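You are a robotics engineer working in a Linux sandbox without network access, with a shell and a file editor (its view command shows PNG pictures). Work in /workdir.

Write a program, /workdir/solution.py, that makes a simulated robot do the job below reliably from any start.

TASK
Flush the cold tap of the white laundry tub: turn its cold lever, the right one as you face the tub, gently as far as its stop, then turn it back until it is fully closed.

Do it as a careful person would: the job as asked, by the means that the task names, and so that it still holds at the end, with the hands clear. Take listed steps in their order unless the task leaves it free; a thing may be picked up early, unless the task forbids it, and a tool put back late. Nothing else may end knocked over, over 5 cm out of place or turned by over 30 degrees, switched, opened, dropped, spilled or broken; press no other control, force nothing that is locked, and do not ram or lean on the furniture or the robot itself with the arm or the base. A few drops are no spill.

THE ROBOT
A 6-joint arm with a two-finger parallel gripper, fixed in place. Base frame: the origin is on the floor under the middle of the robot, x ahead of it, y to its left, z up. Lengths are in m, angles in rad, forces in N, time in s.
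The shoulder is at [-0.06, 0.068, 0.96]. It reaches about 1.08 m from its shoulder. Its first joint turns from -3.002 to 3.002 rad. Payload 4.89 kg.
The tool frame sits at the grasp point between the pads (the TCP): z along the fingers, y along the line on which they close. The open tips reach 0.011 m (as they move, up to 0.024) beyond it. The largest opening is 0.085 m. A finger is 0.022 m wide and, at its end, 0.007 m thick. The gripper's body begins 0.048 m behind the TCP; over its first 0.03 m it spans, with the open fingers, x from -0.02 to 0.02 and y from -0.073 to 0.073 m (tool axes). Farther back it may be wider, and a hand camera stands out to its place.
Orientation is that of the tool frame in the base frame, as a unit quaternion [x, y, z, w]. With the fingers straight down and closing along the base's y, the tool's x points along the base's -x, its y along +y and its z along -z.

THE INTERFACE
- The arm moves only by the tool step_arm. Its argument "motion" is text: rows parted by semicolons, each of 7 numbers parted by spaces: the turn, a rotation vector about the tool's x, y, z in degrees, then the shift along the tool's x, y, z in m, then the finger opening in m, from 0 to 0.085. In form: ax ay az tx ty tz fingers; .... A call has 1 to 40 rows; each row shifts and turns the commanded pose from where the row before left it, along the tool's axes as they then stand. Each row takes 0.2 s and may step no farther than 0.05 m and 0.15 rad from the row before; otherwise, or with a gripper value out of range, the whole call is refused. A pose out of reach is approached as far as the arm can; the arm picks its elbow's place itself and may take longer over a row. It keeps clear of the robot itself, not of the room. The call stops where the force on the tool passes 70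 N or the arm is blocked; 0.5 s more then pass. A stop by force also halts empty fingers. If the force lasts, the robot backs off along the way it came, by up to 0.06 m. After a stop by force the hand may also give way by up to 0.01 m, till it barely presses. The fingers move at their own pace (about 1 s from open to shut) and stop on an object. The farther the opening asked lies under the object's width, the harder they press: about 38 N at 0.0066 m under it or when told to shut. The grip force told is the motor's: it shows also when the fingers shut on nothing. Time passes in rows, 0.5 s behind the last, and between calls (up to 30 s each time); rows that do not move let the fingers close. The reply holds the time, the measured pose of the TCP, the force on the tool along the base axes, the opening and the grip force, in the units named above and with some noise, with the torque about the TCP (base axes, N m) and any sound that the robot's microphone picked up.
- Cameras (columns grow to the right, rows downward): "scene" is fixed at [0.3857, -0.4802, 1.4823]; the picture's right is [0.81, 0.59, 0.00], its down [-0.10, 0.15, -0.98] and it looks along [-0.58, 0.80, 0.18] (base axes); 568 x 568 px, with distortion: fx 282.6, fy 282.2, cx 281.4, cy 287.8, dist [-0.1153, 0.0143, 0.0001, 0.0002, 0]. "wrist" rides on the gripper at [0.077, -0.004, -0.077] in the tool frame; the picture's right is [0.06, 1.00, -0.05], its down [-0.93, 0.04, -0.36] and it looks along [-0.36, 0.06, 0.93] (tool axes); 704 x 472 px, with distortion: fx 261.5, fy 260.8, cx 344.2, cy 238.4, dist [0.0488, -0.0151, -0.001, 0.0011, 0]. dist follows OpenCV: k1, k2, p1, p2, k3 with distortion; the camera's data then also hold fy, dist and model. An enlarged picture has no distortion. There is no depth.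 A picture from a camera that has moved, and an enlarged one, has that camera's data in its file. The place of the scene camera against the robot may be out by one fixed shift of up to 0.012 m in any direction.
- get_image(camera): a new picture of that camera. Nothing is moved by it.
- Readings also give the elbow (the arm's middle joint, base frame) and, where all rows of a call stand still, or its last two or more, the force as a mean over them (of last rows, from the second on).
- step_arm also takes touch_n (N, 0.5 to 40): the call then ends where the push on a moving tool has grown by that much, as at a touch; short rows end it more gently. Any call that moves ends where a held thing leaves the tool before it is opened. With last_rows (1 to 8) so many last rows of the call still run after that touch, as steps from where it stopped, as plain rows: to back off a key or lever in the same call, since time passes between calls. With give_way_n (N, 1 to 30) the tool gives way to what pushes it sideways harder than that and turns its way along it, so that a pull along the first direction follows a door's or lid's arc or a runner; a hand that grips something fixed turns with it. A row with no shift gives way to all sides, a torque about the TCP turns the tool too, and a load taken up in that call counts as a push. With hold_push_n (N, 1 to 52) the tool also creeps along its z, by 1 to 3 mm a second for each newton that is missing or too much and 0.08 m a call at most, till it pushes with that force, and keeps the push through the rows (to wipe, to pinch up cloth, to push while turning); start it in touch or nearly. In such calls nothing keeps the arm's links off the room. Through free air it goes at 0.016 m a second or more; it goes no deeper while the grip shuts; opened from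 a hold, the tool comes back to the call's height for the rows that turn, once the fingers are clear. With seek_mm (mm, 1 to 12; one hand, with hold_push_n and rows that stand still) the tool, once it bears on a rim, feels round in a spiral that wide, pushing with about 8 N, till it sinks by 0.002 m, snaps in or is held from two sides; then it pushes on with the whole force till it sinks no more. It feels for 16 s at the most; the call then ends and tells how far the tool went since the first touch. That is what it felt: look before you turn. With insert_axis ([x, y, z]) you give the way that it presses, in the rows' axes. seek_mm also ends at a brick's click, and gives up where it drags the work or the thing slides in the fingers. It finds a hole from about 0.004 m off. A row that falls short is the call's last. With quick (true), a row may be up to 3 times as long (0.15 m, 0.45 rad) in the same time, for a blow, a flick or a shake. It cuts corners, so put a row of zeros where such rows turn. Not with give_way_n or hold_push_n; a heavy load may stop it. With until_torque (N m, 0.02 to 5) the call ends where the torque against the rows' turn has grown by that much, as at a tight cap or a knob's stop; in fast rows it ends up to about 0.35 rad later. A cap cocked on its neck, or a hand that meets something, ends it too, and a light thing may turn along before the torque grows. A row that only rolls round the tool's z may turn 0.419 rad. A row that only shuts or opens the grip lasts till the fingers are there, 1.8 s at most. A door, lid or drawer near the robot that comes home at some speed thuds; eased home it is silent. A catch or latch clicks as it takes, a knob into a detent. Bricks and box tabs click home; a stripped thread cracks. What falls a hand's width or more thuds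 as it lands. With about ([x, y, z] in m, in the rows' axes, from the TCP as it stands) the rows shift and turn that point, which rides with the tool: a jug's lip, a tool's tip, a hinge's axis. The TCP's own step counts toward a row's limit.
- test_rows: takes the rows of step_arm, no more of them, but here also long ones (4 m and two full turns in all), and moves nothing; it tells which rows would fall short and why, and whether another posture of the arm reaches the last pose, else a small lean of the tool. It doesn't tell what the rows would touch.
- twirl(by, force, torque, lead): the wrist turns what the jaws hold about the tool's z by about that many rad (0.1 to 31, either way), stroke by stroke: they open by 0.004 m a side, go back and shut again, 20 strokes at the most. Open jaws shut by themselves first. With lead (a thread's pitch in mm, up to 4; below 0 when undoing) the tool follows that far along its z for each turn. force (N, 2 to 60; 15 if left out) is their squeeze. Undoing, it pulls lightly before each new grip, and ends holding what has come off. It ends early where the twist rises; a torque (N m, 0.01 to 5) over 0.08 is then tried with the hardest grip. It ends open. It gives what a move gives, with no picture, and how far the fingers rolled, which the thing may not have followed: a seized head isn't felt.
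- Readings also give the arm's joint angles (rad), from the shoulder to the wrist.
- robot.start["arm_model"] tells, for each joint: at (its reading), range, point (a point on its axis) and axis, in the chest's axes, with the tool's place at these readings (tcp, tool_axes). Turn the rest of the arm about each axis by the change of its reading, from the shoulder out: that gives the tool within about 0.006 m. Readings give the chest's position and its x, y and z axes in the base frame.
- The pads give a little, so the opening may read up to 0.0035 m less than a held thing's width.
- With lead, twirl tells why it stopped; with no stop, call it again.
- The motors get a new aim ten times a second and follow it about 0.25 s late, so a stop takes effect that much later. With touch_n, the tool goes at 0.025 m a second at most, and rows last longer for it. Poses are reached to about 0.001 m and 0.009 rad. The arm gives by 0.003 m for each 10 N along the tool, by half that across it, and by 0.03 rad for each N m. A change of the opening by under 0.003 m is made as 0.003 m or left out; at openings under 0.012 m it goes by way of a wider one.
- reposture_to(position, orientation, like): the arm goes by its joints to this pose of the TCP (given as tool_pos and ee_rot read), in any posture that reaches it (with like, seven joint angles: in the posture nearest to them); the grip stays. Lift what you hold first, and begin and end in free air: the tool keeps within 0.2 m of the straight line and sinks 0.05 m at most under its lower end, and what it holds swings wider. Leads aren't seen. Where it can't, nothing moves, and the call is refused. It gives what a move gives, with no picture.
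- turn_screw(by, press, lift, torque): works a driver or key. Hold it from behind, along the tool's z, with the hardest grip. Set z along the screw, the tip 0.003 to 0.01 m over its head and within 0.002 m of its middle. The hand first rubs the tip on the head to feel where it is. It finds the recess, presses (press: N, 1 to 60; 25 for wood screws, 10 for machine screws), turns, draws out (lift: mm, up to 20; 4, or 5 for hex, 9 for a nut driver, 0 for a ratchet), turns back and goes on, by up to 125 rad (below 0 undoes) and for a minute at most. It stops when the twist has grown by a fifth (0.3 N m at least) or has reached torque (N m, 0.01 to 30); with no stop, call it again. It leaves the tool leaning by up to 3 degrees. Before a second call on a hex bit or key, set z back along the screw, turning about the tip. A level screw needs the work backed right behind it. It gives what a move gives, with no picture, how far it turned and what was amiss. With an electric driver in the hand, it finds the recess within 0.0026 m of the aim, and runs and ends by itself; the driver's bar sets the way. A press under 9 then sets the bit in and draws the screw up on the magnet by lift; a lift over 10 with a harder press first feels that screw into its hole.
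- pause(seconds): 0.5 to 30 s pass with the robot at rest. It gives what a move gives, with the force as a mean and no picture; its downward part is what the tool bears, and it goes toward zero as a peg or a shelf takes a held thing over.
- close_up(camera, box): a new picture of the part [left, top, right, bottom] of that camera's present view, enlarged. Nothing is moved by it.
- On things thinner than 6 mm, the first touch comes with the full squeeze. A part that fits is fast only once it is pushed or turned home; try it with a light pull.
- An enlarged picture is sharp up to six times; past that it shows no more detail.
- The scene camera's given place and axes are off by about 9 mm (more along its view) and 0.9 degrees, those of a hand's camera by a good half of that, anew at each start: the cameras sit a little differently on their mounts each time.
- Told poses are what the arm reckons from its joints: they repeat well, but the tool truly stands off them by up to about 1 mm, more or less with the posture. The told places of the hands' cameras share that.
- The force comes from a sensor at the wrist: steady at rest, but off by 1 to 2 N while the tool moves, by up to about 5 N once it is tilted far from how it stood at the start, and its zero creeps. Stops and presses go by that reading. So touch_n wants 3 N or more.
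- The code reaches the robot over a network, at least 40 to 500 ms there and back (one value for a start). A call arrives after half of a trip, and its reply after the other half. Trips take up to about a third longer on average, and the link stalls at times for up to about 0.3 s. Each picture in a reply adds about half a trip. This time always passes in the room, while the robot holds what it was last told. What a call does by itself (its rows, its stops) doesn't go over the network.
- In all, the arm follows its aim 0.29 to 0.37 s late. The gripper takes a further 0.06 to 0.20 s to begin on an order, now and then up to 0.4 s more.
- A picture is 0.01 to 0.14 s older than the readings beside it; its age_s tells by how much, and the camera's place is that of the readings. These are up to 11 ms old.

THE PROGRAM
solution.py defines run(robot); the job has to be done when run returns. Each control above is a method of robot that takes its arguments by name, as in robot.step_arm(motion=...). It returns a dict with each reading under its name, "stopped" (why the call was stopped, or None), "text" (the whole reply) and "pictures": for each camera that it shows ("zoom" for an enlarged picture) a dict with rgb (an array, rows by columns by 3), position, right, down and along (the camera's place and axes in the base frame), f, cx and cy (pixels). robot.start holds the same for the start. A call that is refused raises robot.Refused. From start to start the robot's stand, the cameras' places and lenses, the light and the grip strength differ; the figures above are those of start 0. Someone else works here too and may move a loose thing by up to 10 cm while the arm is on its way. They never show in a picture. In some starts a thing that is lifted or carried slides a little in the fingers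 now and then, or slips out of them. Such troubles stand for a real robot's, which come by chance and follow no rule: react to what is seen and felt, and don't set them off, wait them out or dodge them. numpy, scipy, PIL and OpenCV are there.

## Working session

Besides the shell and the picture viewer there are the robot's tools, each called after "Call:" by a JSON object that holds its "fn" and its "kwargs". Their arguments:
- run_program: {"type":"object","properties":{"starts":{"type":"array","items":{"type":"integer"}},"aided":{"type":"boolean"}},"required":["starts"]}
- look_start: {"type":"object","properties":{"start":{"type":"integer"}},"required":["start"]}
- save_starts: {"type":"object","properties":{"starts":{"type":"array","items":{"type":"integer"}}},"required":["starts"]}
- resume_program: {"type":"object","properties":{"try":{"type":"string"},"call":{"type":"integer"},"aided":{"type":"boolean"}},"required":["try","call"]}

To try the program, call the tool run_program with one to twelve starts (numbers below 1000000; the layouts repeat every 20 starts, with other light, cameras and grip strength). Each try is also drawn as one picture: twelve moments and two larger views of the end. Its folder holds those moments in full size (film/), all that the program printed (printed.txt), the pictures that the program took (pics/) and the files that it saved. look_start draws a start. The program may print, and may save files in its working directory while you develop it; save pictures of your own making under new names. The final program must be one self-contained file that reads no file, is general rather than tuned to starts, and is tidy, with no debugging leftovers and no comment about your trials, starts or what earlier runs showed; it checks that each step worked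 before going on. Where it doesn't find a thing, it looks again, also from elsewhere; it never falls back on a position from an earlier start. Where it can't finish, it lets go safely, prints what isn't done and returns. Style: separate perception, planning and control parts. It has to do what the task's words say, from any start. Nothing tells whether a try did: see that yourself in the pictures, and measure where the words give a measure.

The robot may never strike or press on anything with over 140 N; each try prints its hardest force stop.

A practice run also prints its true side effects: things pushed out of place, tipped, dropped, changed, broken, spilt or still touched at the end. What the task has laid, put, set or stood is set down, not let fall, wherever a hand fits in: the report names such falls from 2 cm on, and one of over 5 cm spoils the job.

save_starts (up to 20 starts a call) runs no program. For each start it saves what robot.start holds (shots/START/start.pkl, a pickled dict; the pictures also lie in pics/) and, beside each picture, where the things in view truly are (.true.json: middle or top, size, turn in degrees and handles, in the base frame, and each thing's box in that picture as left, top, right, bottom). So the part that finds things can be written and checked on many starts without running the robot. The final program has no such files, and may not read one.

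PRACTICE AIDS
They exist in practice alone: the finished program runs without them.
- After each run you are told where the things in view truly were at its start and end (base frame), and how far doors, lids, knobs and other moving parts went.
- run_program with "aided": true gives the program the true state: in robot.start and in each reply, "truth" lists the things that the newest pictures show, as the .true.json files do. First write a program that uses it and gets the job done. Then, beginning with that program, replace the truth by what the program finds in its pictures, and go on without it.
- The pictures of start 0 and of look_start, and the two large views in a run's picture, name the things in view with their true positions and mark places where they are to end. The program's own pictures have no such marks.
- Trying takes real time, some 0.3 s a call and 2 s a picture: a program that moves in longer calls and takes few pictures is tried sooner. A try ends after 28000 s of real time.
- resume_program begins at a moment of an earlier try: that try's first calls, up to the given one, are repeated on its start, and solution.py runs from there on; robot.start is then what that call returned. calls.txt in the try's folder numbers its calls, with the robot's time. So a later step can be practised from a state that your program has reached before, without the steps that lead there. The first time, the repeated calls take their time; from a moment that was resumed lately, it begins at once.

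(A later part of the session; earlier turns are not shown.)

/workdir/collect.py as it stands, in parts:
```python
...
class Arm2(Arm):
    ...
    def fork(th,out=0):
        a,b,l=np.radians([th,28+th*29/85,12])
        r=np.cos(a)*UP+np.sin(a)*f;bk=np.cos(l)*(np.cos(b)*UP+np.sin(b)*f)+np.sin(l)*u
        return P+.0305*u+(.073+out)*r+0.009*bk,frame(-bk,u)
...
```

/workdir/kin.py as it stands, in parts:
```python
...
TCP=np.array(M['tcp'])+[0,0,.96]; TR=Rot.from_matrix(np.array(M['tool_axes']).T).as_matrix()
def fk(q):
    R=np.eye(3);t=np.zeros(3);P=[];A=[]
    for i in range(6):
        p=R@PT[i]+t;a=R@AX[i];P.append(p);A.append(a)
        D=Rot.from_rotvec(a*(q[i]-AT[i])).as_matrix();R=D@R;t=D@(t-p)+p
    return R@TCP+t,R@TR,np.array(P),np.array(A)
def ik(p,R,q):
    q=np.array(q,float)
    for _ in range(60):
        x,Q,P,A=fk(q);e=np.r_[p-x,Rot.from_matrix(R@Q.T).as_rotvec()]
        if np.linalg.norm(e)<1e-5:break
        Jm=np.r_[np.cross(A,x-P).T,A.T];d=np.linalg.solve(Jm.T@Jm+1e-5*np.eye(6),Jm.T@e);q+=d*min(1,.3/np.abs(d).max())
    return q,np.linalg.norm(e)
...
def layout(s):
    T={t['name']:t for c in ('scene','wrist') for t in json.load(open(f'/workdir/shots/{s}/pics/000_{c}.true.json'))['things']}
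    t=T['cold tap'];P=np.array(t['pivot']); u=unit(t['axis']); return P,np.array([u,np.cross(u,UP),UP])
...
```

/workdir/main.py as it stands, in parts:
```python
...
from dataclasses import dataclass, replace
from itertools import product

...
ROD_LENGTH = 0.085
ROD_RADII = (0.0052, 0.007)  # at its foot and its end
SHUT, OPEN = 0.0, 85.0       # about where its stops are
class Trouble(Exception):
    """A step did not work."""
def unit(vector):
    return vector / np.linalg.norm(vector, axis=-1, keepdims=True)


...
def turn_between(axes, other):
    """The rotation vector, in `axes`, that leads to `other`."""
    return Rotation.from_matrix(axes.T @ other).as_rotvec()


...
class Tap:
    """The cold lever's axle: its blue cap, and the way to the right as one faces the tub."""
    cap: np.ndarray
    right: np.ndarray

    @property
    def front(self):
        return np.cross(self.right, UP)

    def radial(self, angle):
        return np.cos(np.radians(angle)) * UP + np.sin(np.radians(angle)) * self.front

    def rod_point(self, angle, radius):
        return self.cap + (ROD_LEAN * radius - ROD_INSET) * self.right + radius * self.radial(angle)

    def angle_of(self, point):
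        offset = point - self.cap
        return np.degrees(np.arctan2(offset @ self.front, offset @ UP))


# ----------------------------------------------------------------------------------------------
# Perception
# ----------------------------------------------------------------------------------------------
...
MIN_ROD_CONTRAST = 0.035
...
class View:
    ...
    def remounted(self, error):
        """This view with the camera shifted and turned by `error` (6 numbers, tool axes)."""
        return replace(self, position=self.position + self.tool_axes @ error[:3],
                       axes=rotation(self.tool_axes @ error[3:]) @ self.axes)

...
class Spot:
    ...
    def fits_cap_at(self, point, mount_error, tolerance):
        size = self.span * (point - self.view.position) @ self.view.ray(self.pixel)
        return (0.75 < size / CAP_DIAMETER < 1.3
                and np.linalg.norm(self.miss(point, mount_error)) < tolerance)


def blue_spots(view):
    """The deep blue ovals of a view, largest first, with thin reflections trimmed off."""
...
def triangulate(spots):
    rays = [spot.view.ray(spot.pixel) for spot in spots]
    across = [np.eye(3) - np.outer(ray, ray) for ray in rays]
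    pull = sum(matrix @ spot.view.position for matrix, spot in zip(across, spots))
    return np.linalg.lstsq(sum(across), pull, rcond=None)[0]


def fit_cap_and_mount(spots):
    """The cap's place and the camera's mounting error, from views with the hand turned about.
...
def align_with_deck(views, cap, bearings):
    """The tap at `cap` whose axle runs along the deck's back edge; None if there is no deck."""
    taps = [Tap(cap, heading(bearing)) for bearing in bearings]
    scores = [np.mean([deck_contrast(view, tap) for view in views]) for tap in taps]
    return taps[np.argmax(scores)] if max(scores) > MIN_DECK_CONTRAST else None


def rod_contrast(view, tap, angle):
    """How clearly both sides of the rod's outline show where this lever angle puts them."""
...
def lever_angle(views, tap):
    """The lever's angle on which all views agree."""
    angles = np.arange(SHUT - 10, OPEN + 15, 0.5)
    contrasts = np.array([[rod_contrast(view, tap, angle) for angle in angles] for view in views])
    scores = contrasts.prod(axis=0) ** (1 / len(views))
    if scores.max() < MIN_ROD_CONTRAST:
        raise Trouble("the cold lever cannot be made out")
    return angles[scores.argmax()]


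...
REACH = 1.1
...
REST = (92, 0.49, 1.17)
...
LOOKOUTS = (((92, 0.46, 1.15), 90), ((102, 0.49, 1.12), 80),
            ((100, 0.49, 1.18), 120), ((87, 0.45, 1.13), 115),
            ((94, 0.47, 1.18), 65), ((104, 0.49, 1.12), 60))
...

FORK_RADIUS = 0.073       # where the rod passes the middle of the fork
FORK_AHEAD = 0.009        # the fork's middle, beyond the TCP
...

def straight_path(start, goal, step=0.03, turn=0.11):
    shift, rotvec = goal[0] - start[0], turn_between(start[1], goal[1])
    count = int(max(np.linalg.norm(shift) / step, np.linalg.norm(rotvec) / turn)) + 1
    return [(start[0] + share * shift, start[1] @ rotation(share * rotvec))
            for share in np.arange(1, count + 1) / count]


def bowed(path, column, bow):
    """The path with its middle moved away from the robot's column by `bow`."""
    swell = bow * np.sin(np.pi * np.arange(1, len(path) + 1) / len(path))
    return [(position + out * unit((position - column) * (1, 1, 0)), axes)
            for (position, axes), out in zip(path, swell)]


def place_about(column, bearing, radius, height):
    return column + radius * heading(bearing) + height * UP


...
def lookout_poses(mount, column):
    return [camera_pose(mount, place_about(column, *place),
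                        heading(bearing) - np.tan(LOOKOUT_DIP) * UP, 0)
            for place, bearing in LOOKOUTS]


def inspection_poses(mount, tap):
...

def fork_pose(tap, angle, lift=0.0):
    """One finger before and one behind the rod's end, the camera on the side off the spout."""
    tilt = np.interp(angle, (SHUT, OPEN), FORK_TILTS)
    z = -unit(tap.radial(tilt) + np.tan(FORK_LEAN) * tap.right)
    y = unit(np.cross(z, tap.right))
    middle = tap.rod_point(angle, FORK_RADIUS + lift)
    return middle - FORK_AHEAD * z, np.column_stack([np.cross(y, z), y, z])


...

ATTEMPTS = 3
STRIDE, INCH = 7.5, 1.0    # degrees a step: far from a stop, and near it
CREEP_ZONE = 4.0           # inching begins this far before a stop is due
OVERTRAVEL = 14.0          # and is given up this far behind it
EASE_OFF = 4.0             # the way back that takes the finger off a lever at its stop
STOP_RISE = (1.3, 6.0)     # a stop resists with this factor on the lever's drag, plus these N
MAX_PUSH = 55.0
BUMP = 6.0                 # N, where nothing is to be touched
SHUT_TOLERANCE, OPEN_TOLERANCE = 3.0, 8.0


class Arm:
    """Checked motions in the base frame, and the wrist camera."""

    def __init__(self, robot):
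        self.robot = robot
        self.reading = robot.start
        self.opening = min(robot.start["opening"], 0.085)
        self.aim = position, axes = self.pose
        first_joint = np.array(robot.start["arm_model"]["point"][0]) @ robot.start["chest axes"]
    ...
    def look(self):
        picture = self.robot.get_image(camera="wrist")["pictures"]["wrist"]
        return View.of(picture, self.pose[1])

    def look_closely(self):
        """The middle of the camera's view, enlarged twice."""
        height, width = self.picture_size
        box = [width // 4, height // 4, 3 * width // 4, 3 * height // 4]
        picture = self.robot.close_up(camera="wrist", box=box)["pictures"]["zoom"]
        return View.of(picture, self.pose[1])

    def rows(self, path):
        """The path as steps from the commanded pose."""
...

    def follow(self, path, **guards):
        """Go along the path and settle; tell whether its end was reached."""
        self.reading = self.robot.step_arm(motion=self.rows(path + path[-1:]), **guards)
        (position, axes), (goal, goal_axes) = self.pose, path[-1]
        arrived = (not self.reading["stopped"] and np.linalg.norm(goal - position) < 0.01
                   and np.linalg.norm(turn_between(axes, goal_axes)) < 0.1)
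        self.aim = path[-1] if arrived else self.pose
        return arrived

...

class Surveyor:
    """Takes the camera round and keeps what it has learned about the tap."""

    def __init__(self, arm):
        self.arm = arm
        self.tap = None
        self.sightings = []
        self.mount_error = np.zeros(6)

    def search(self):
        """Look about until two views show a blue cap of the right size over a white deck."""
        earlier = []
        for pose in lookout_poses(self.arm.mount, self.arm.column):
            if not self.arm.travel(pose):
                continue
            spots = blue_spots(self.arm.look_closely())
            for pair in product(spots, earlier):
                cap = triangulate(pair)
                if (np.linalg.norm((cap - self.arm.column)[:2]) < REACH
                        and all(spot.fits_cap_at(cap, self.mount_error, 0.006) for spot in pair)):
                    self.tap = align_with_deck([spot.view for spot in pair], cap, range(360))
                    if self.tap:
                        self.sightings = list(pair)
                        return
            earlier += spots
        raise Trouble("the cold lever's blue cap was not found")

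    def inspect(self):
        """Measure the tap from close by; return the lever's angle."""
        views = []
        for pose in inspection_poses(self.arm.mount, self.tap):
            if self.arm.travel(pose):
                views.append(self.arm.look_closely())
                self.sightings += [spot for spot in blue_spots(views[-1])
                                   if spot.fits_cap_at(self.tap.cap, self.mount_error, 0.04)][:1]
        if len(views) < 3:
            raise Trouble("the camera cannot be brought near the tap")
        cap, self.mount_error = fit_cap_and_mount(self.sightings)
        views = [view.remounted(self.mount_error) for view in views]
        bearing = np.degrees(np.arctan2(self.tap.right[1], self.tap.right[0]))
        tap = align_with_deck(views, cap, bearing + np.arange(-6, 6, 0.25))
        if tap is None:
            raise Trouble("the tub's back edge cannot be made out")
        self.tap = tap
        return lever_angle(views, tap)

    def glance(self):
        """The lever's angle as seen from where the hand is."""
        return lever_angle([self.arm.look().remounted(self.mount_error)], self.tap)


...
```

```bash
cd /workdir && cp main.py main_v1.py && python - <<'EOF'
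s=open('main.py').read()

# ---------------- planning
a=s.index('FORK_RADIUS = 0.073'); b=s.index('def straight_path')
s=s[:a]+'''FORK_WIDTH = 0.042
FORK_REACH = 0.022         # of the fingertips beyond the TCP, at that width
FORK_OVERLAP = 0.016       # of the pushing finger with the end of the rod
FORK_TILTS = (28.0, 57.0)  # the hand's tilt at SHUT and OPEN: clear of the wall and the tub's rim
FORK_LEAN = 0.21           # rad, away from the spout
FORK_LIFT = 0.055          # along the rod, to be clear of it


'''+s[b:]
a=s.index('def fork_pose'); b=s.index('# ----------------------------------------------------------------------------------------------\n# Control')
s=s[:a]+'''def pushing_tip(sense):
    """The tip of the finger that opens (sense 1) or closes (sense -1), in tool axes."""
    return np.array([0.0, -sense * FORK_WIDTH / 2, FORK_REACH])


def push_pose(tap, angle, sense):
    """The pushing finger just touches the rod; the camera is on the side off the spout."""
    tilt = np.interp(angle, (SHUT, OPEN), FORK_TILTS)
    z = -unit(tap.radial(tilt) + np.tan(FORK_LEAN) * tap.right)
    y = unit(np.cross(z, tap.right))
    axes = np.column_stack([np.cross(y, z), y, z])
    gap = ROD_RADII[1] + FORK_OVERLAP * max(sense * np.tan(np.radians(tilt - angle)), 0.0)
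    tip = tap.rod_point(angle, ROD_LENGTH - FORK_OVERLAP) - sense * gap * tap.radial(angle + 90)
    return tip - axes @ pushing_tip(sense), axes


def push_arc(tap, start, end, sense, step=2.0):
    count = int(abs(end - start) / step) + 1
    return [push_pose(tap, angle, sense) for angle in np.linspace(start, end, count + 1)[1:]]


def straddle_pose(tap, angle, lift=0.0):
    """The rod's end stands free between the fingers."""
    (opening, axes), (closing, _) = push_pose(tap, angle, 1), push_pose(tap, angle, -1)
    return (opening + closing) / 2 + tap.rod_point(angle, lift) - tap.rod_point(angle, 0.0), axes


def pushed_angle(tap, pose, sense):
    """The angle of a lever that lies against the pushing finger in this pose."""
    tip = pose[0] + pose[1] @ pushing_tip(sense)
    pad = tip - FORK_OVERLAP * pose[1][:, 2]
    half_rod = np.degrees(ROD_RADII[1] / ROD_LENGTH)
    return sense * (max(sense * tap.angle_of(tip), sense * tap.angle_of(pad)) + half_rod)


'''+s[b:]

# ---------------- control
a=s.index('ATTEMPTS = 3'); b=s.index('class Arm')
s=s[:a]+'''ATTEMPTS = 3
STRIDE, INCH = 5.0, 1.0  # degrees a step: far from a stop, and near it
STOP_ZONE = 8.0          # a stop is expected within so many degrees of where it is due
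SLACK = 6.0              # degrees after which the finger surely has the lever moving
STOP_RISE = 0.45         # N m over the lever's drag that tell a stop
JAM_RISE = 1.2           # and that end a stroke where no stop is due
MAX_TORQUE = 4.4         # N m
BUMP = 6.0               # N, where nothing is to be touched
SHUT_TOLERANCE = 3.0     # degrees, as seen


'''+s[b:]

s=s.replace('''    @property
    def force(self):
        return np.array(self.reading.get("mean force", self.reading["force"]))
''','''    @property
    def load(self):
        """The force on the tool and the torque about the TCP, as two rows."""
        force = self.reading.get("mean force", self.reading["force"])
        return np.array([force, self.reading["torque"]])
''')
a=s.index('    def follow(self'); b=s.index('class Surveyor')
s=s[:a]+'''    def drive(self, path, **guards):
        """Command the path and settle; under load the hand lags. False if the call was stopped."""
        self.reading = self.robot.step_arm(motion=self.rows(path + path[-1:] * 2), **guards)
        self.aim = self.pose if self.reading["stopped"] else path[-1]
        return not self.reading["stopped"]

    def follow(self, path, **guards):
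        """Go along a free path; tell whether its end was reached."""
        position, axes = path[-1]
        return (self.drive(path, **guards) and np.linalg.norm(position - self.pose[0]) < 0.005
                and np.linalg.norm(turn_between(axes, self.pose[1])) < 0.05)

    def travel(self, goal):
        """Go through free air, as close to the robot's own body as the arm can pass."""
        self.aim = self.pose
        for bow in (-0.01, 0.0, 0.025, 0.05):
            path = bowed(straight_path(self.aim, goal), self.column, bow)
            if "would fall short" not in self.robot.test_rows(motion=self.rows(path))["text"]:
                return self.follow(path)
        return False

    def feel_way_to(self, goal):
        return self.follow(straight_path(self.aim, goal, SLOW_STEP), touch_n=BUMP)

    def set_opening(self, opening):
        self.opening = opening
        return self.drive([self.aim] * 4) and abs(self.reading["opening"] - opening) < 0.004


'''+s[b:]
s=s.replace('''BUMP = 6.0               # N, where nothing is to be touched
''','''BUMP = 6.0               # N, where nothing is to be touched
SLOW_STEP = 0.003        # m a row, near the lever
''')

a=s.index('class Surveyor')
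s=s[:a]+'''class Surveyor:
    """Takes the camera round and keeps what it has learned about the tap."""

    def __init__(self, arm):
        self.arm = arm
        self.lookouts = cycle(lookout_poses(arm.mount, arm.column))
        self.tap = None
        self.measured = False
        self.sightings = []
        self.mount_error = np.zeros(6)

    def search(self):
        """Look about until two views show a blue cap of the right size over a white deck."""
        earlier = []
        for pose in islice(self.lookouts, len(LOOKOUTS)):
            if not self.arm.travel(pose):
                continue
            spots = blue_spots(self.arm.look_closely())
            for pair in product(spots, earlier):
                cap = triangulate(pair)
                if (np.linalg.norm((cap - self.arm.column)[:2]) < REACH
                        and all(spot.fits_cap_at(cap, self.mount_error, 0.006) for spot in pair)):
                    self.tap = align_with_deck([spot.view for spot in pair], cap, range(360))
                    if self.tap:
                        self.sightings = list(pair)
                        return
            earlier += spots
        raise Trouble("the cold lever's blue cap was not found")

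    def inspect(self):
        """Measure the tap from close by, after a search if need be; return the lever's angle."""
        if not self.measured:
            self.search()
        views = []
        for pose in inspection_poses(self.arm.mount, self.tap):
            if self.arm.travel(pose):
                views.append(self.arm.look_closely())
                self.sightings += [spot for spot in blue_spots(views[-1])
                                   if spot.fits_cap_at(self.tap.cap, self.mount_error, 0.04)][:1]
        if len(views) < 3:
            raise Trouble("the camera cannot be brought near the tap")
        cap, mount_error = fit_cap_and_mount(self.sightings)
        views = [view.remounted(mount_error) for view in views]
        bearing = np.degrees(np.arctan2(self.tap.right[1], self.tap.right[0]))
        tap = align_with_deck(views, cap, bearing + np.arange(-6, 6, 0.25))
        if tap is None:
            raise Trouble("the tub's back edge cannot be made out")
        angle = lever_angle(views, tap)
        if angle is None:
            raise Trouble("the cold lever cannot be made out")
        self.tap, self.mount_error, self.measured = tap, mount_error, True
        return angle

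    def sees_lever_open(self):
        """Whether the lever shows at its open stop, from where the hand is."""
        angle = lever_angle([self.arm.look().remounted(self.mount_error)], self.tap)
        return angle is not None and abs(angle - OPEN) < STOP_ZONE


class Fork:
    """The fingers as a fork over the end of the lever, and the lever's angle as they feel it."""

    def __init__(self, arm):
        self.arm = arm
        self.tap = self.angle = self.free_load = None
        self.drags = []

    def approach(self, tap, angle):
        self.tap, self.angle = tap, angle
        if not (self.arm.set_opening(FORK_WIDTH)
                and self.arm.travel(straddle_pose(tap, angle, FORK_LIFT))):
            raise Trouble("the hand cannot get over the lever")

    def engage(self):
        self.free_load = self.arm.load
        if not self.arm.feel_way_to(straddle_pose(self.tap, self.angle)):
            raise Trouble("the fingers met something on their way over the lever")

    def torque(self):
        """The torque that the hand puts on the axle, positive where it opens the tap."""
        force, torque = self.free_load - self.arm.load
        return (torque + np.cross(self.arm.pose[0] - self.tap.cap, force)) @ self.tap.right

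    def torque_limit(self, rise):
        """The torque that lies by `rise` over the drag which the moving lever has shown."""
        return min(max(self.drags, default=MAX_TORQUE) + rise, MAX_TORQUE)

    def turn_to_stop(self, stop):
        """Push the lever toward SHUT or OPEN until it resists; tell whether that was its stop."""
        sense = 1 if stop == OPEN else -1
        start = lead = self.angle
        going = self.arm.drive(
            straight_path(self.arm.aim, push_pose(self.tap, lead, sense), SLOW_STEP))
        resisted = False
        while going and not resisted and sense * (self.angle - stop) < STOP_ZONE:
            step = np.clip(sense * (stop - self.angle) - STOP_ZONE, INCH, STRIDE)
            going = self.arm.drive(push_arc(self.tap, lead, lead + sense * step, sense))
            lead += sense * step
            before, self.angle = self.angle, pushed_angle(self.tap, self.arm.pose, sense)
            torque = sense * self.torque()
            if sense * (self.angle - before) > step / 2 and sense * (self.angle - start) > SLACK:
                self.drags.append(torque)
            resisted = torque > self.torque_limit(STOP_RISE if step == INCH else JAM_RISE)
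            going = going and abs(lead - self.angle) < MAX_LAG
        self.ease_off(sense)
        return resisted and abs(self.angle - stop) < STOP_ZONE

    def ease_off(self, sense):
        """Take the load off the lever and leave it free between the fingers."""
        unloaded = push_pose(self.tap, self.angle, sense)
        self.arm.drive(straight_path(self.arm.aim, unloaded, SLOW_STEP)
                       + straight_path(unloaded, straddle_pose(self.tap, self.angle), SLOW_STEP))

    def release(self):
        """Draw the fingers off along the rod."""
        clear = straddle_pose(self.tap, self.angle, FORK_LIFT)
        if not any(self.arm.feel_way_to(clear) for _ in range(3)):
            raise Trouble("the fingers do not come off the lever freely")


class Flush:
    """The job, and how far it has got."""

    def __init__(self, robot):
        self.arm = Arm(robot)
        self.surveyor = Surveyor(self.arm)
        self.fork = Fork(self.arm)
        self.rest = place_about(self.arm.column, *REST), self.arm.pose[1]
        self.opened = self.closed = False

    def withdraw(self):
        return self.arm.travel(self.rest)

    def attempt(self):
        """Do what is left of the job; the lever is turned back even if it did not open fully."""
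        angle = self.surveyor.inspect()
        self.fork.approach(self.surveyor.tap, angle)
        self.closed = False
        try:
            self.fork.engage()
            if not self.opened:
                self.opened = self.fork.turn_to_stop(OPEN) and self.surveyor.sees_lever_open()
            seated = self.fork.turn_to_stop(SHUT)
        finally:
            self.fork.release()
        self.closed = seated and abs(self.surveyor.inspect() - SHUT) < SHUT_TOLERANCE


def run(robot):
    job = Flush(robot)
    job.withdraw()
    for _ in range(ATTEMPTS):
        try:
            job.attempt()
        except (Trouble, robot.Refused) as trouble:
            print(f"Setback: {trouble}.")
        if job.opened and job.closed:
            print("The cold lever was turned to its stop and is closed again.")
            break
    if not job.opened:
        print("Not done: the cold lever is not known to have reached its open stop.")
    if not job.closed:
        print("Not done: the cold tap is not known to be fully closed.")
    if not job.withdraw():
        print("Not done: the hand could not be drawn back from the tub.")
'''
s=s.replace('from itertools import product','from itertools import cycle, islice, product')
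s=s.replace('''MAX_TORQUE = 4.4         # N m
''','''MAX_TORQUE = 4.4         # N m
MAX_LAG = 30.0           # degrees by which the yielding arm may trail its command
''')
open('main.py','w').write(s)
EOF
cat > hook.py <<'EOF'


# ---- development hook
import pickle as _pk
_LOG=[]
_la=lever_angle
def lever_angle(views,tap):
    _LOG.append(([{k:getattr(v,k) for k in v.__dataclass_fields__} for v in views],tap.cap,tap.right))
    _pk.dump(_LOG,open('log.pkl','wb'))
    a=_la(views,tap)
    print('seen',a,'n',len(views),*((np.round(tap.cap-.032*tap.right,4),) if len(_LOG)==1 else ()),'sc %.2f'%(np.exp(np.mean([np.log(rod_contrast(v,tap,a)) for v in views])) if a is not None else 0));return a
_dr=Arm.drive
_F=open('steps.txt','w');_S={'fork':None,'peak':0,'sense':1,'pt':0}
def _drive(self,path,**g):
    ok=_dr(self,path,**g);fk=_S['fork'];_S['peak']=max(_S['peak'],np.linalg.norm(self.load[0]))
    s='%.1f %s err %.1f %.3f op %.4f'%(self.reading['clock'],g or '',1e3*np.linalg.norm(self.pose[0]-path[-1][0]),np.linalg.norm(turn_between(self.pose[1],path[-1][1])),self.reading['opening'])
    if fk:
        se=_S['sense'];at=pushed_angle(fk.tap,self.pose,se);B=np.array([fk.tap.radial(at+90),fk.tap.radial(at),fk.tap.right])
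        tip=B@(self.pose[0]+self.pose[1]@pushing_tip(se)-fk.tap.rod_point(at,ROD_LENGTH-FORK_OVERLAP))
        _S['pt']=max(_S['pt'],abs(fk.torque()))
        s+=' aim %.1f at %.1f T %.2f F %s tip %s'%(pushed_angle(fk.tap,self.aim,se),at,fk.torque(),np.round(B@(self.load-fk.free_load)[0],1),np.round(tip[1:]*1e3,1))
    print(s,self.reading['stopped'] or '',file=_F,flush=True)
    if not ok: print('STOPPED',s,self.reading['stopped'][:70])
    return ok
Arm.drive=_drive
_fo=Arm.follow
def _follow(self,path,**g):
    ok=_fo(self,path,**g)
    if not ok: print('NOT ARRIVED',self.reading['clock'])
    return ok
Arm.follow=_follow
_ts=Fork.turn_to_stop
def _turn(self,stop):
    _S.update(fork=self,peak=0,pt=0,sense=1 if stop==OPEN else -1);n=len(self.drags);r=_ts(self,stop);d=self.drags[n:] or [0]
    print('turn',r,'at %.1f peakF %.1f peakT %.2f drag %.2f/%.2f/%.2f left %.1f'%(self.angle,_S['peak'],_S['pt'],min(d),np.median(d),max(d),np.linalg.norm((self.arm.load-self.free_load)[0])));return r
Fork.turn_to_stop=_turn
EOF
cat main.py hook.py > solution.py && python -m py_compile main.py && sed -n 1,200p kin.py | head -90; cat k5.py
```

```text
from common import *
import json
np.set_printoptions(precision=3,suppress=True,linewidth=160)
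M=pickle.load(open('/workdir/shots/0/start.pkl','rb'))['arm_model']
J=[0,1,3,4,5,6]; AT=np.array(M['at'])[J]; PT=np.array(M['point'])[J]+[0,0,.96]; AX=np.array([unit(M['axis'][j]) for j in J]); RG=np.array(M['range'])[J]
TCP=np.array(M['tcp'])+[0,0,.96]; TR=Rot.from_matrix(np.array(M['tool_axes']).T).as_matrix()
def fk(q):
    R=np.eye(3);t=np.zeros(3);P=[];A=[]
    for i in range(6):
        p=R@PT[i]+t;a=R@AX[i];P.append(p);A.append(a)
        D=Rot.from_rotvec(a*(q[i]-AT[i])).as_matrix();R=D@R;t=D@(t-p)+p
    return R@TCP+t,R@TR,np.array(P),np.array(A)
def ik(p,R,q):
    q=np.array(q,float)
    for _ in range(60):
        x,Q,P,A=fk(q);e=np.r_[p-x,Rot.from_matrix(R@Q.T).as_rotvec()]
        if np.linalg.norm(e)<1e-5:break
        Jm=np.r_[np.cross(A,x-P).T,A.T];d=np.linalg.solve(Jm.T@Jm+1e-5*np.eye(6),Jm.T@e);q+=d*min(1,.3/np.abs(d).max())
    return q,np.linalg.norm(e)
def spheres(q,op=0.03):
    x,R,P,A=fk(q);S=[]
    def cap(n,a,b,r,k=8):
        for s in np.linspace(0,1,k):S.append((n,a+(b-a)*s,r))
    cap('upper',P[1],P[2]+.131*A[2],.06);cap('elbow',P[2],P[2]+.14*A[2],.06);cap('fore',P[2],P[3],.043,14)
    cap('w1',P[3]+.025*A[3],P[4],.045);W=x-.242*R[:,2]
    cap('w2',P[4]+.02*A[4],W,.045);cap('w3',W-.02*R[:,2],x-.1*R[:,2],.043)
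    c=x+R@[.08,0,-.085];cap('cam',c,c,.032,1)
    for s in(1,-1):
        cap('knuckle',x+R@[0,s*.05,-.085],x+R@[0,s*(.012+op/2),-.04],.02,4)
        cap('finger',x+R@[0,s*(op/2+.004),.014],x+R@[0,s*(op/2+.006),-.03],.011,4)
    return S
def layout(s):
    T={t['name']:t for c in ('scene','wrist') for t in json.load(open(f'/workdir/shots/{s}/pics/000_{c}.true.json'))['things']}
    t=T['cold tap'];P=np.array(t['pivot']); u=unit(t['axis']); return P,np.array([u,np.cross(u,UP),UP])
BOX={'wall':([-3,-1,-1],[3,-.05,2]),'deck':([-.32,-.05,-.5],[.24,.065,-.048]),'rimR':([.21,0,-.5],[.24,.55,-.048]),'rimL':([-.32,0,-.5],[-.29,.55,-.048]),'rimF':([-.32,.49,-.5],[.24,.55,-.048]),
'soap':([-.11,-.05,.37],[.03,.06,.62]),'cab':([.47,-.05,.28],[.85,.105,.75]),'rail':([.32,-.05,-.15],[.8,.045,.105])}
SP=np.array([[-.041,0,z] for z in np.linspace(-.05,.21,20)]+[[-.041,.095-.095*np.cos(a),.21+.095*np.sin(a)] for a in np.linspace(0,np.pi,20)]+[[-.041,.19,z] for z in np.linspace(.15,.21,5)])
def clear(q,P,B,op=.03,top=1):
    S=spheres(q,op);X=(np.array([s[1] for s in S])-P)@B.T;r=np.array([s[2] for s in S]);out=[]
    for n,(lo,hi) in BOX.items():
        d=np.linalg.norm(np.maximum(np.maximum(lo-X,X-hi),0),axis=1)-r;i=d.argmin();out.append((round(float(d[i]),3),n,S[i][0]))
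    d=np.linalg.norm(X[:,None]-SP,axis=2).min(1)-r-.013;i=d.argmin();out.append((round(float(d[i]),3),'spout',S[i][0]))
    out.append((round(.3*float(q[1]-np.interp(q[0],[.5,.686,.88,1.23,1.43,1.62,1.81,2.0],[-.6,-.325,-.273,-.273,-.197,-.148,-.073,0])),3),'mast',''))
    return sorted(out)[:top]
from k3 import *
import kin,os
def pol(h,r,z): return np.array([.06+r*np.cos(np.radians(h)),r*np.sin(np.radians(h)),z])
def lookout(m,h,r,z,g):
    c=pol(h,r,z);d=pol(g,1,0)-[.06,0,0]
    return campose(m,c,c+d*np.cos(.55)-UP*np.sin(.55),0)
L=[(92,.46,1.15,90),(85,.45,1.10,105),(102,.49,1.12,80),(100,.49,1.18,125)]
for s in (0,6,7,9,11):
    P,B=layout(s);m=mount(s)
    q,e=ik(pol(92,.49,1.17),TR,[1.3,0,1.5,1.5,1.57,1.3])
    for l in L:
        q,w=travel(q,lookout(m,*l),P,B);print(s,l,q,w,clear(q,P,B,.085,2))
for s in sorted(map(int,os.listdir('shots'))):
    P,B=layout(s);d=pickle.load(open(f'shots/{s}/start.pkl','rb'));q=np.array(d['joint angles'])[J];p=np.array(d['tool_pos']);W=[]
    for t in np.linspace(0,1,10):
        q,e=ik(p+(pol(92,.49,1.17)-p)*t,TR,q);W.append(clear(q,P,B,.085,12))
    print(s,[min(x for x in w if x[1]!='mast') for w in (W[0],sum(W,[]))],[min(x[0] for x in w if x[1]=='mast') for w in (W[0],sum(W,[]))])
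```

```bash
cd /workdir && python - <<'EOF'
s=open('main.py').read()
s=s.replace('''    """The lever's angle on which all views agree."""''','''    """The lever's angle on which all views agree; None if it cannot be made out."""''')
s=s.replace('''    if scores.max() < MIN_ROD_CONTRAST:
        raise Trouble("the cold lever cannot be made out")
    return angles[scores.argmax()]
''','''    return angles[scores.argmax()] if scores.max() > MIN_ROD_CONTRAST else None
''')
open('main.py','w').write(s)
EOF
cat main.py hook.py > solution.py
cat > k6.py <<'EOF'
from kin import *
import main as m
for s in range(20):
    P,B=layout(s);tap=m.Tap(P+.032*B[0],B[0])
    q,e=ik(np.array([.04,.49,1.17]),TR,[1.3,0,1.5,1.5,1.57,1.3])
    poses=m.straight_path((np.array([.04,.49,1.17]),TR),m.straddle_pose(tap,0,.055))+[m.straddle_pose(tap,0)]+[m.push_pose(tap,a,1) for a in range(0,86,5)]+[m.push_pose(tap,a,-1) for a in range(85,-1,-5)]
    W={};E=0
    for p in poses:
        q,e=ik(*p,q);E=max(E,e)
        for d,n,w in clear(q,P,B,.042,12):
            if d<W.get(n,(9,))[0]:W[n]=(d,w)
    print(s,round(E,4),sorted((v[0],k,v[1]) for k,v in W.items())[:4])
print([round(m.pushed_angle(tap,m.push_pose(tap,a,s),s)-a,1) for s in(1,-1) for a in (0,20,40,60,85)])
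EOF
python k6.py
```

```text
0 0.0 [(0.009, 'wall', 'finger'), (0.031, 'deck', 'finger'), (0.042, 'soap', 'w3'), (0.051, 'spout', 'finger')]
1 0.0 [(0.009, 'wall', 'finger'), (0.031, 'deck', 'finger'), (0.042, 'soap', 'w3'), (0.051, 'spout', 'finger')]
2 0.0 [(0.009, 'wall', 'finger'), (0.031, 'deck', 'finger'), (0.042, 'soap', 'w3'), (0.051, 'spout', 'finger')]
3 0.0 [(0.009, 'wall', 'finger'), (0.031, 'deck', 'finger'), (0.042, 'soap', 'w3'), (0.051, 'spout', 'finger')]
4 0.0 [(0.009, 'wall', 'finger'), (0.031, 'deck', 'finger'), (0.042, 'soap', 'w3'), (0.051, 'spout', 'finger')]
5 0.0 [(0.009, 'wall', 'finger'), (0.031, 'deck', 'finger'), (0.042, 'soap', 'w3'), (0.051, 'spout', 'finger')]
6 0.0 [(0.009, 'wall', 'finger'), (0.031, 'deck', 'finger'), (0.042, 'soap', 'w3'), (0.051, 'spout', 'finger')]
7 0.0 [(0.009, 'wall', 'finger'), (0.031, 'deck', 'finger'), (0.042, 'soap', 'w3'), (0.051, 'spout', 'finger')]
8 0.0 [(0.009, 'wall', 'finger'), (0.031, 'deck', 'finger'), (0.042, 'soap', 'w3'), (0.051, 'spout', 'finger')]
9 0.0 [(0.009, 'wall', 'finger'), (0.031, 'deck', 'finger'), (0.042, 'soap', 'w3'), (0.051, 'spout', 'finger')]
10 0.0 [(0.009, 'wall', 'finger'), (0.031, 'deck', 'finger'), (0.042, 'soap', 'w3'), (0.051, 'spout', 'finger')]
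11 0.0 [(0.009, 'wall', 'finger'), (0.031, 'deck', 'finger'), (0.042, 'soap', 'w3'), (0.051, 'spout', 'finger')]
12 0.0 [(0.009, 'wall', 'finger'), (0.031, 'deck', 'finger'), (0.042, 'soap', 'w3'), (0.051, 'spout', 'finger')]
13 0.0 [(0.009, 'wall', 'finger'), (0.031, 'deck', 'finger'), (0.042, 'soap', 'w3'), (0.051, 'spout', 'finger')]
14 0.0 [(0.009, 'wall', 'finger'), (0.031, 'deck', 'finger'), (0.042, 'soap', 'w3'), (0.051, 'spout', 'finger')]
15 0.0 [(0.009, 'wall', 'finger'), (0.031, 'deck', 'finger'), (0.042, 'soap', 'w3'), (0.051, 'spout', 'finger')]
16 0.0 [(0.009, 'wall', 'finger'), (0.031, 'deck', 'finger'), (0.042, 'soap', 'w3'), (0.051, 'spout', 'finger')]
17 0.0 [(0.009, 'wall', 'finger'), (0.031, 'deck', 'finger'), (0.042, 'soap', 'w3'), (0.051, 'spout', 'finger')]
18 0.0 [(0.009, 'wall', 'finger'), (0.031, 'deck', 'finger'), (0.042, 'soap', 'w3'), (0.051, 'spout', 'finger')]
19 0.0 [(0.009, 'wall', 'finger'), (0.031, 'deck', 'finger'), (0.042, 'soap', 'w3'), (0.051, 'spout', 'finger')]
[np.float64(-0.9), np.float64(-0.2), np.float64(-0.0), np.float64(-1.1), np.float64(-1.1), np.float64(1.1), np.float64(1.1), np.float64(0.3), np.float64(0.1), np.float64(0.9)]
```

Call:
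{"fn": "run_program", "kwargs": {"starts": [1,0,5,7]}}

```text
start 1: the program ran to its end; ended at 181 s after 114 calls; force stops 0; side effects: none; picture: runs/010_start1/film.png
truly, at the start (base frame, m): cold tap middle [0.015, 0.814, 0.933], turned to -0.0 degrees (shut 0.0, open 85.0); hand towel middle [0.424, 0.382, 0.894], its own corners [[0.522, 0.294, 0.767], [0.34, 0.477, 0.77], [0.333, 0.465, 0.775], [0.51, 0.291, 0.778]], 8% lying open; tap spout middle [-0.085, 0.801, 1.133], turned to 0.0 degrees (shut 0.0, open 60.0); first aid cabinet door middle [0.417, 0.312, 1.432], turned to 0.0 degrees (shut 0.0, open 105.0)
truly, at the end (base frame, m): cold tap middle [0.015, 0.814, 0.933], turned to -0.0 degrees (shut 0.0, open 85.0); tap spout middle [-0.085, 0.801, 1.133], turned to -0.0 degrees (shut 0.0, open 60.0)
truly, parts that move: cold tap turns from 0 (shut) to 85 (open) degrees: -0 at the start, -0 to 85 on the way, -0 at the end; tap spout turns from 0 (shut) to 60 (open) degrees: 0 at the start, 0 to 0 on the way, -0 at the end; first aid cabinet door turns from 0 (shut) to 105 (open) degrees: 0 at the start, 0 to 0 on the way, 0 at the end; hot tap turns from 0 (shut) to 85 (open) degrees: 0 at the start, 0 to 0 on the way, 0 at the end
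seen 0.0 n 5 [-0.0026  0.8298  0.9135] sc 0.12
turn True at 86.6 peakF 36.5 peakT 2.69 drag 1.88/2.07/2.21 left 0.7
seen 87.0 n 1 sc 0.15
turn True at -1.2 peakF 40.9 peakT 2.84 drag 1.63/1.89/1.97 left 0.5
seen -0.5 n 5 sc 0.11
The cold lever was turned to its stop and is closed again.

start 0: the program ran to its end; ended at 175 s after 108 calls; force stops 0; side effects: none; picture: runs/010_start0/film.png
truly, at the start (base frame, m): cold tap middle [0.172, 0.832, 0.933], turned to -0.0 degrees (shut 0.0, open 85.0); tap spout middle [0.072, 0.827, 1.133], turned to 0.0 degrees (shut 0.0, open 60.0)
truly, at the end (base frame, m): cold tap middle [0.172, 0.832, 0.933], turned to -0.0 degrees (shut 0.0, open 85.0); tap spout middle [0.072, 0.827, 1.133], turned to 0.0 degrees (shut 0.0, open 60.0); soap dispenser push pad middle [0.099, 0.852, 1.315], slid to -0.0 (shut 0.0, open 0.012)
truly, parts that move: cold tap turns from 0 (shut) to 85 (open) degrees: -0 at the start, -0 to 85 on the way, -0 at the end; tap spout turns from 0 (shut) to 60 (open) degrees: 0 at the start, 0 to 0 on the way, 0 at the end; hot tap turns from 0 (shut) to 85 (open) degrees: 0 at the start, 0 to 0 on the way, 0 at the end; soap dispenser push pad slides from 0 (shut) to 12 (open) mm: -0 at the start, -0 to -0 on the way, -0 at the end
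seen -0.5 n 5 [0.1576 0.8507 0.9134] sc 0.13
turn True at 86.0 peakF 15.3 peakT 1.04 drag 0.12/0.35/0.49 left 0.9
seen 88.5 n 1 sc 0.13
turn True at 0.1 peakF 14.1 peakT 1.02 drag 0.37/0.49/0.56 left 0.9
seen -0.5 n 5 sc 0.13
The cold lever was turned to its stop and is closed again.

start 5: the program ran to its end; ended at 170 s after 110 calls; force stops 0; side effects: none; picture: runs/010_start5/film.png
truly, at the start (base frame, m): cold tap middle [0.119, 0.828, 0.924], turned to -0.0 degrees (shut 0.0, open 85.0); tap spout middle [0.018, 0.829, 1.123], turned to 0.0 degrees (shut 0.0, open 60.0)
truly, at the end (base frame, m): cold tap middle [0.119, 0.828, 0.924], turned to -0.0 degrees (shut 0.0, open 85.0); tap spout middle [0.018, 0.829, 1.123], turned to -0.0 degrees (shut 0.0, open 60.0)
truly, parts that move: cold tap turns from 0 (shut) to 85 (open) degrees: -0 at the start, -0 to 85 on the way, -0 at the end; tap spout turns from 0 (shut) to 60 (open) degrees: 0 at the start, 0 to 0 on the way, -0 at the end; hot tap turns from 0 (shut) to 85 (open) degrees: 0 at the start, 0 to 0 on the way, 0 at the end
seen 0.5 n 5 [0.1044 0.8471 0.904 ] sc 0.12
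turn True at 86.1 peakF 32.2 peakT 2.08 drag 1.46/1.52/1.62 left 1.6
seen 88.0 n 1 sc 0.09
turn True at 0.0 peakF 32.9 peakT 2.30 drag 1.54/1.65/1.73 left 0.5
seen 0.5 n 5 sc 0.12
The cold lever was turned to its stop and is closed again.

start 7: the program ran to its end; ended at 209 s after 110 calls; force stops 0; side effects: none; picture: runs/010_start7/film.png
truly, at the start (base frame, m): cold tap middle [-0.04, 0.834, 0.934], turned to 0.0 degrees (shut 0.0, open 85.0); tap spout middle [-0.138, 0.812, 1.133], turned to 0.0 degrees (shut 0.0, open 60.0); soap dispenser push pad middle [-0.115, 0.841, 1.315], slid to -0.0 (shut 0.0, open 0.012)
truly, at the end (base frame, m): cold tap middle [-0.04, 0.834, 0.934], turned to -0.0 degrees (shut 0.0, open 85.0); tap spout middle [-0.138, 0.812, 1.133], turned to -0.0 degrees (shut 0.0, open 60.0); soap dispenser push pad middle [-0.115, 0.841, 1.315], slid to -0.0 (shut 0.0, open 0.012)
truly, parts that move: cold tap turns from 0 (shut) to 85 (open) degrees: 0 at the start, 0 to 85 on the way, -0 at the end; tap spout turns from 0 (shut) to 60 (open) degrees: 0 at the start, 0 to 0 on the way, -0 at the end; soap dispenser push pad slides from 0 (shut) to 12 (open) mm: -0 at the start, -0 to -0 on the way, -0 at the end; hot tap turns from 0 (shut) to 85 (open) degrees: 0 at the start, 0 to 0 on the way, 0 at the end
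seen -1.0 n 5 [-0.0575  0.8483  0.914 ] sc 0.12
turn True at 86.0 peakF 22.0 peakT 1.57 drag 0.78/0.92/1.10 left 2.4
seen 86.5 n 1 sc 0.16
turn True at -0.3 peakF 30.8 peakT 1.83 drag 0.88/1.00/1.30 left 0.7
seen -0.5 n 5 sc 0.12
The cold lever was turned to its stop and is closed again.
```

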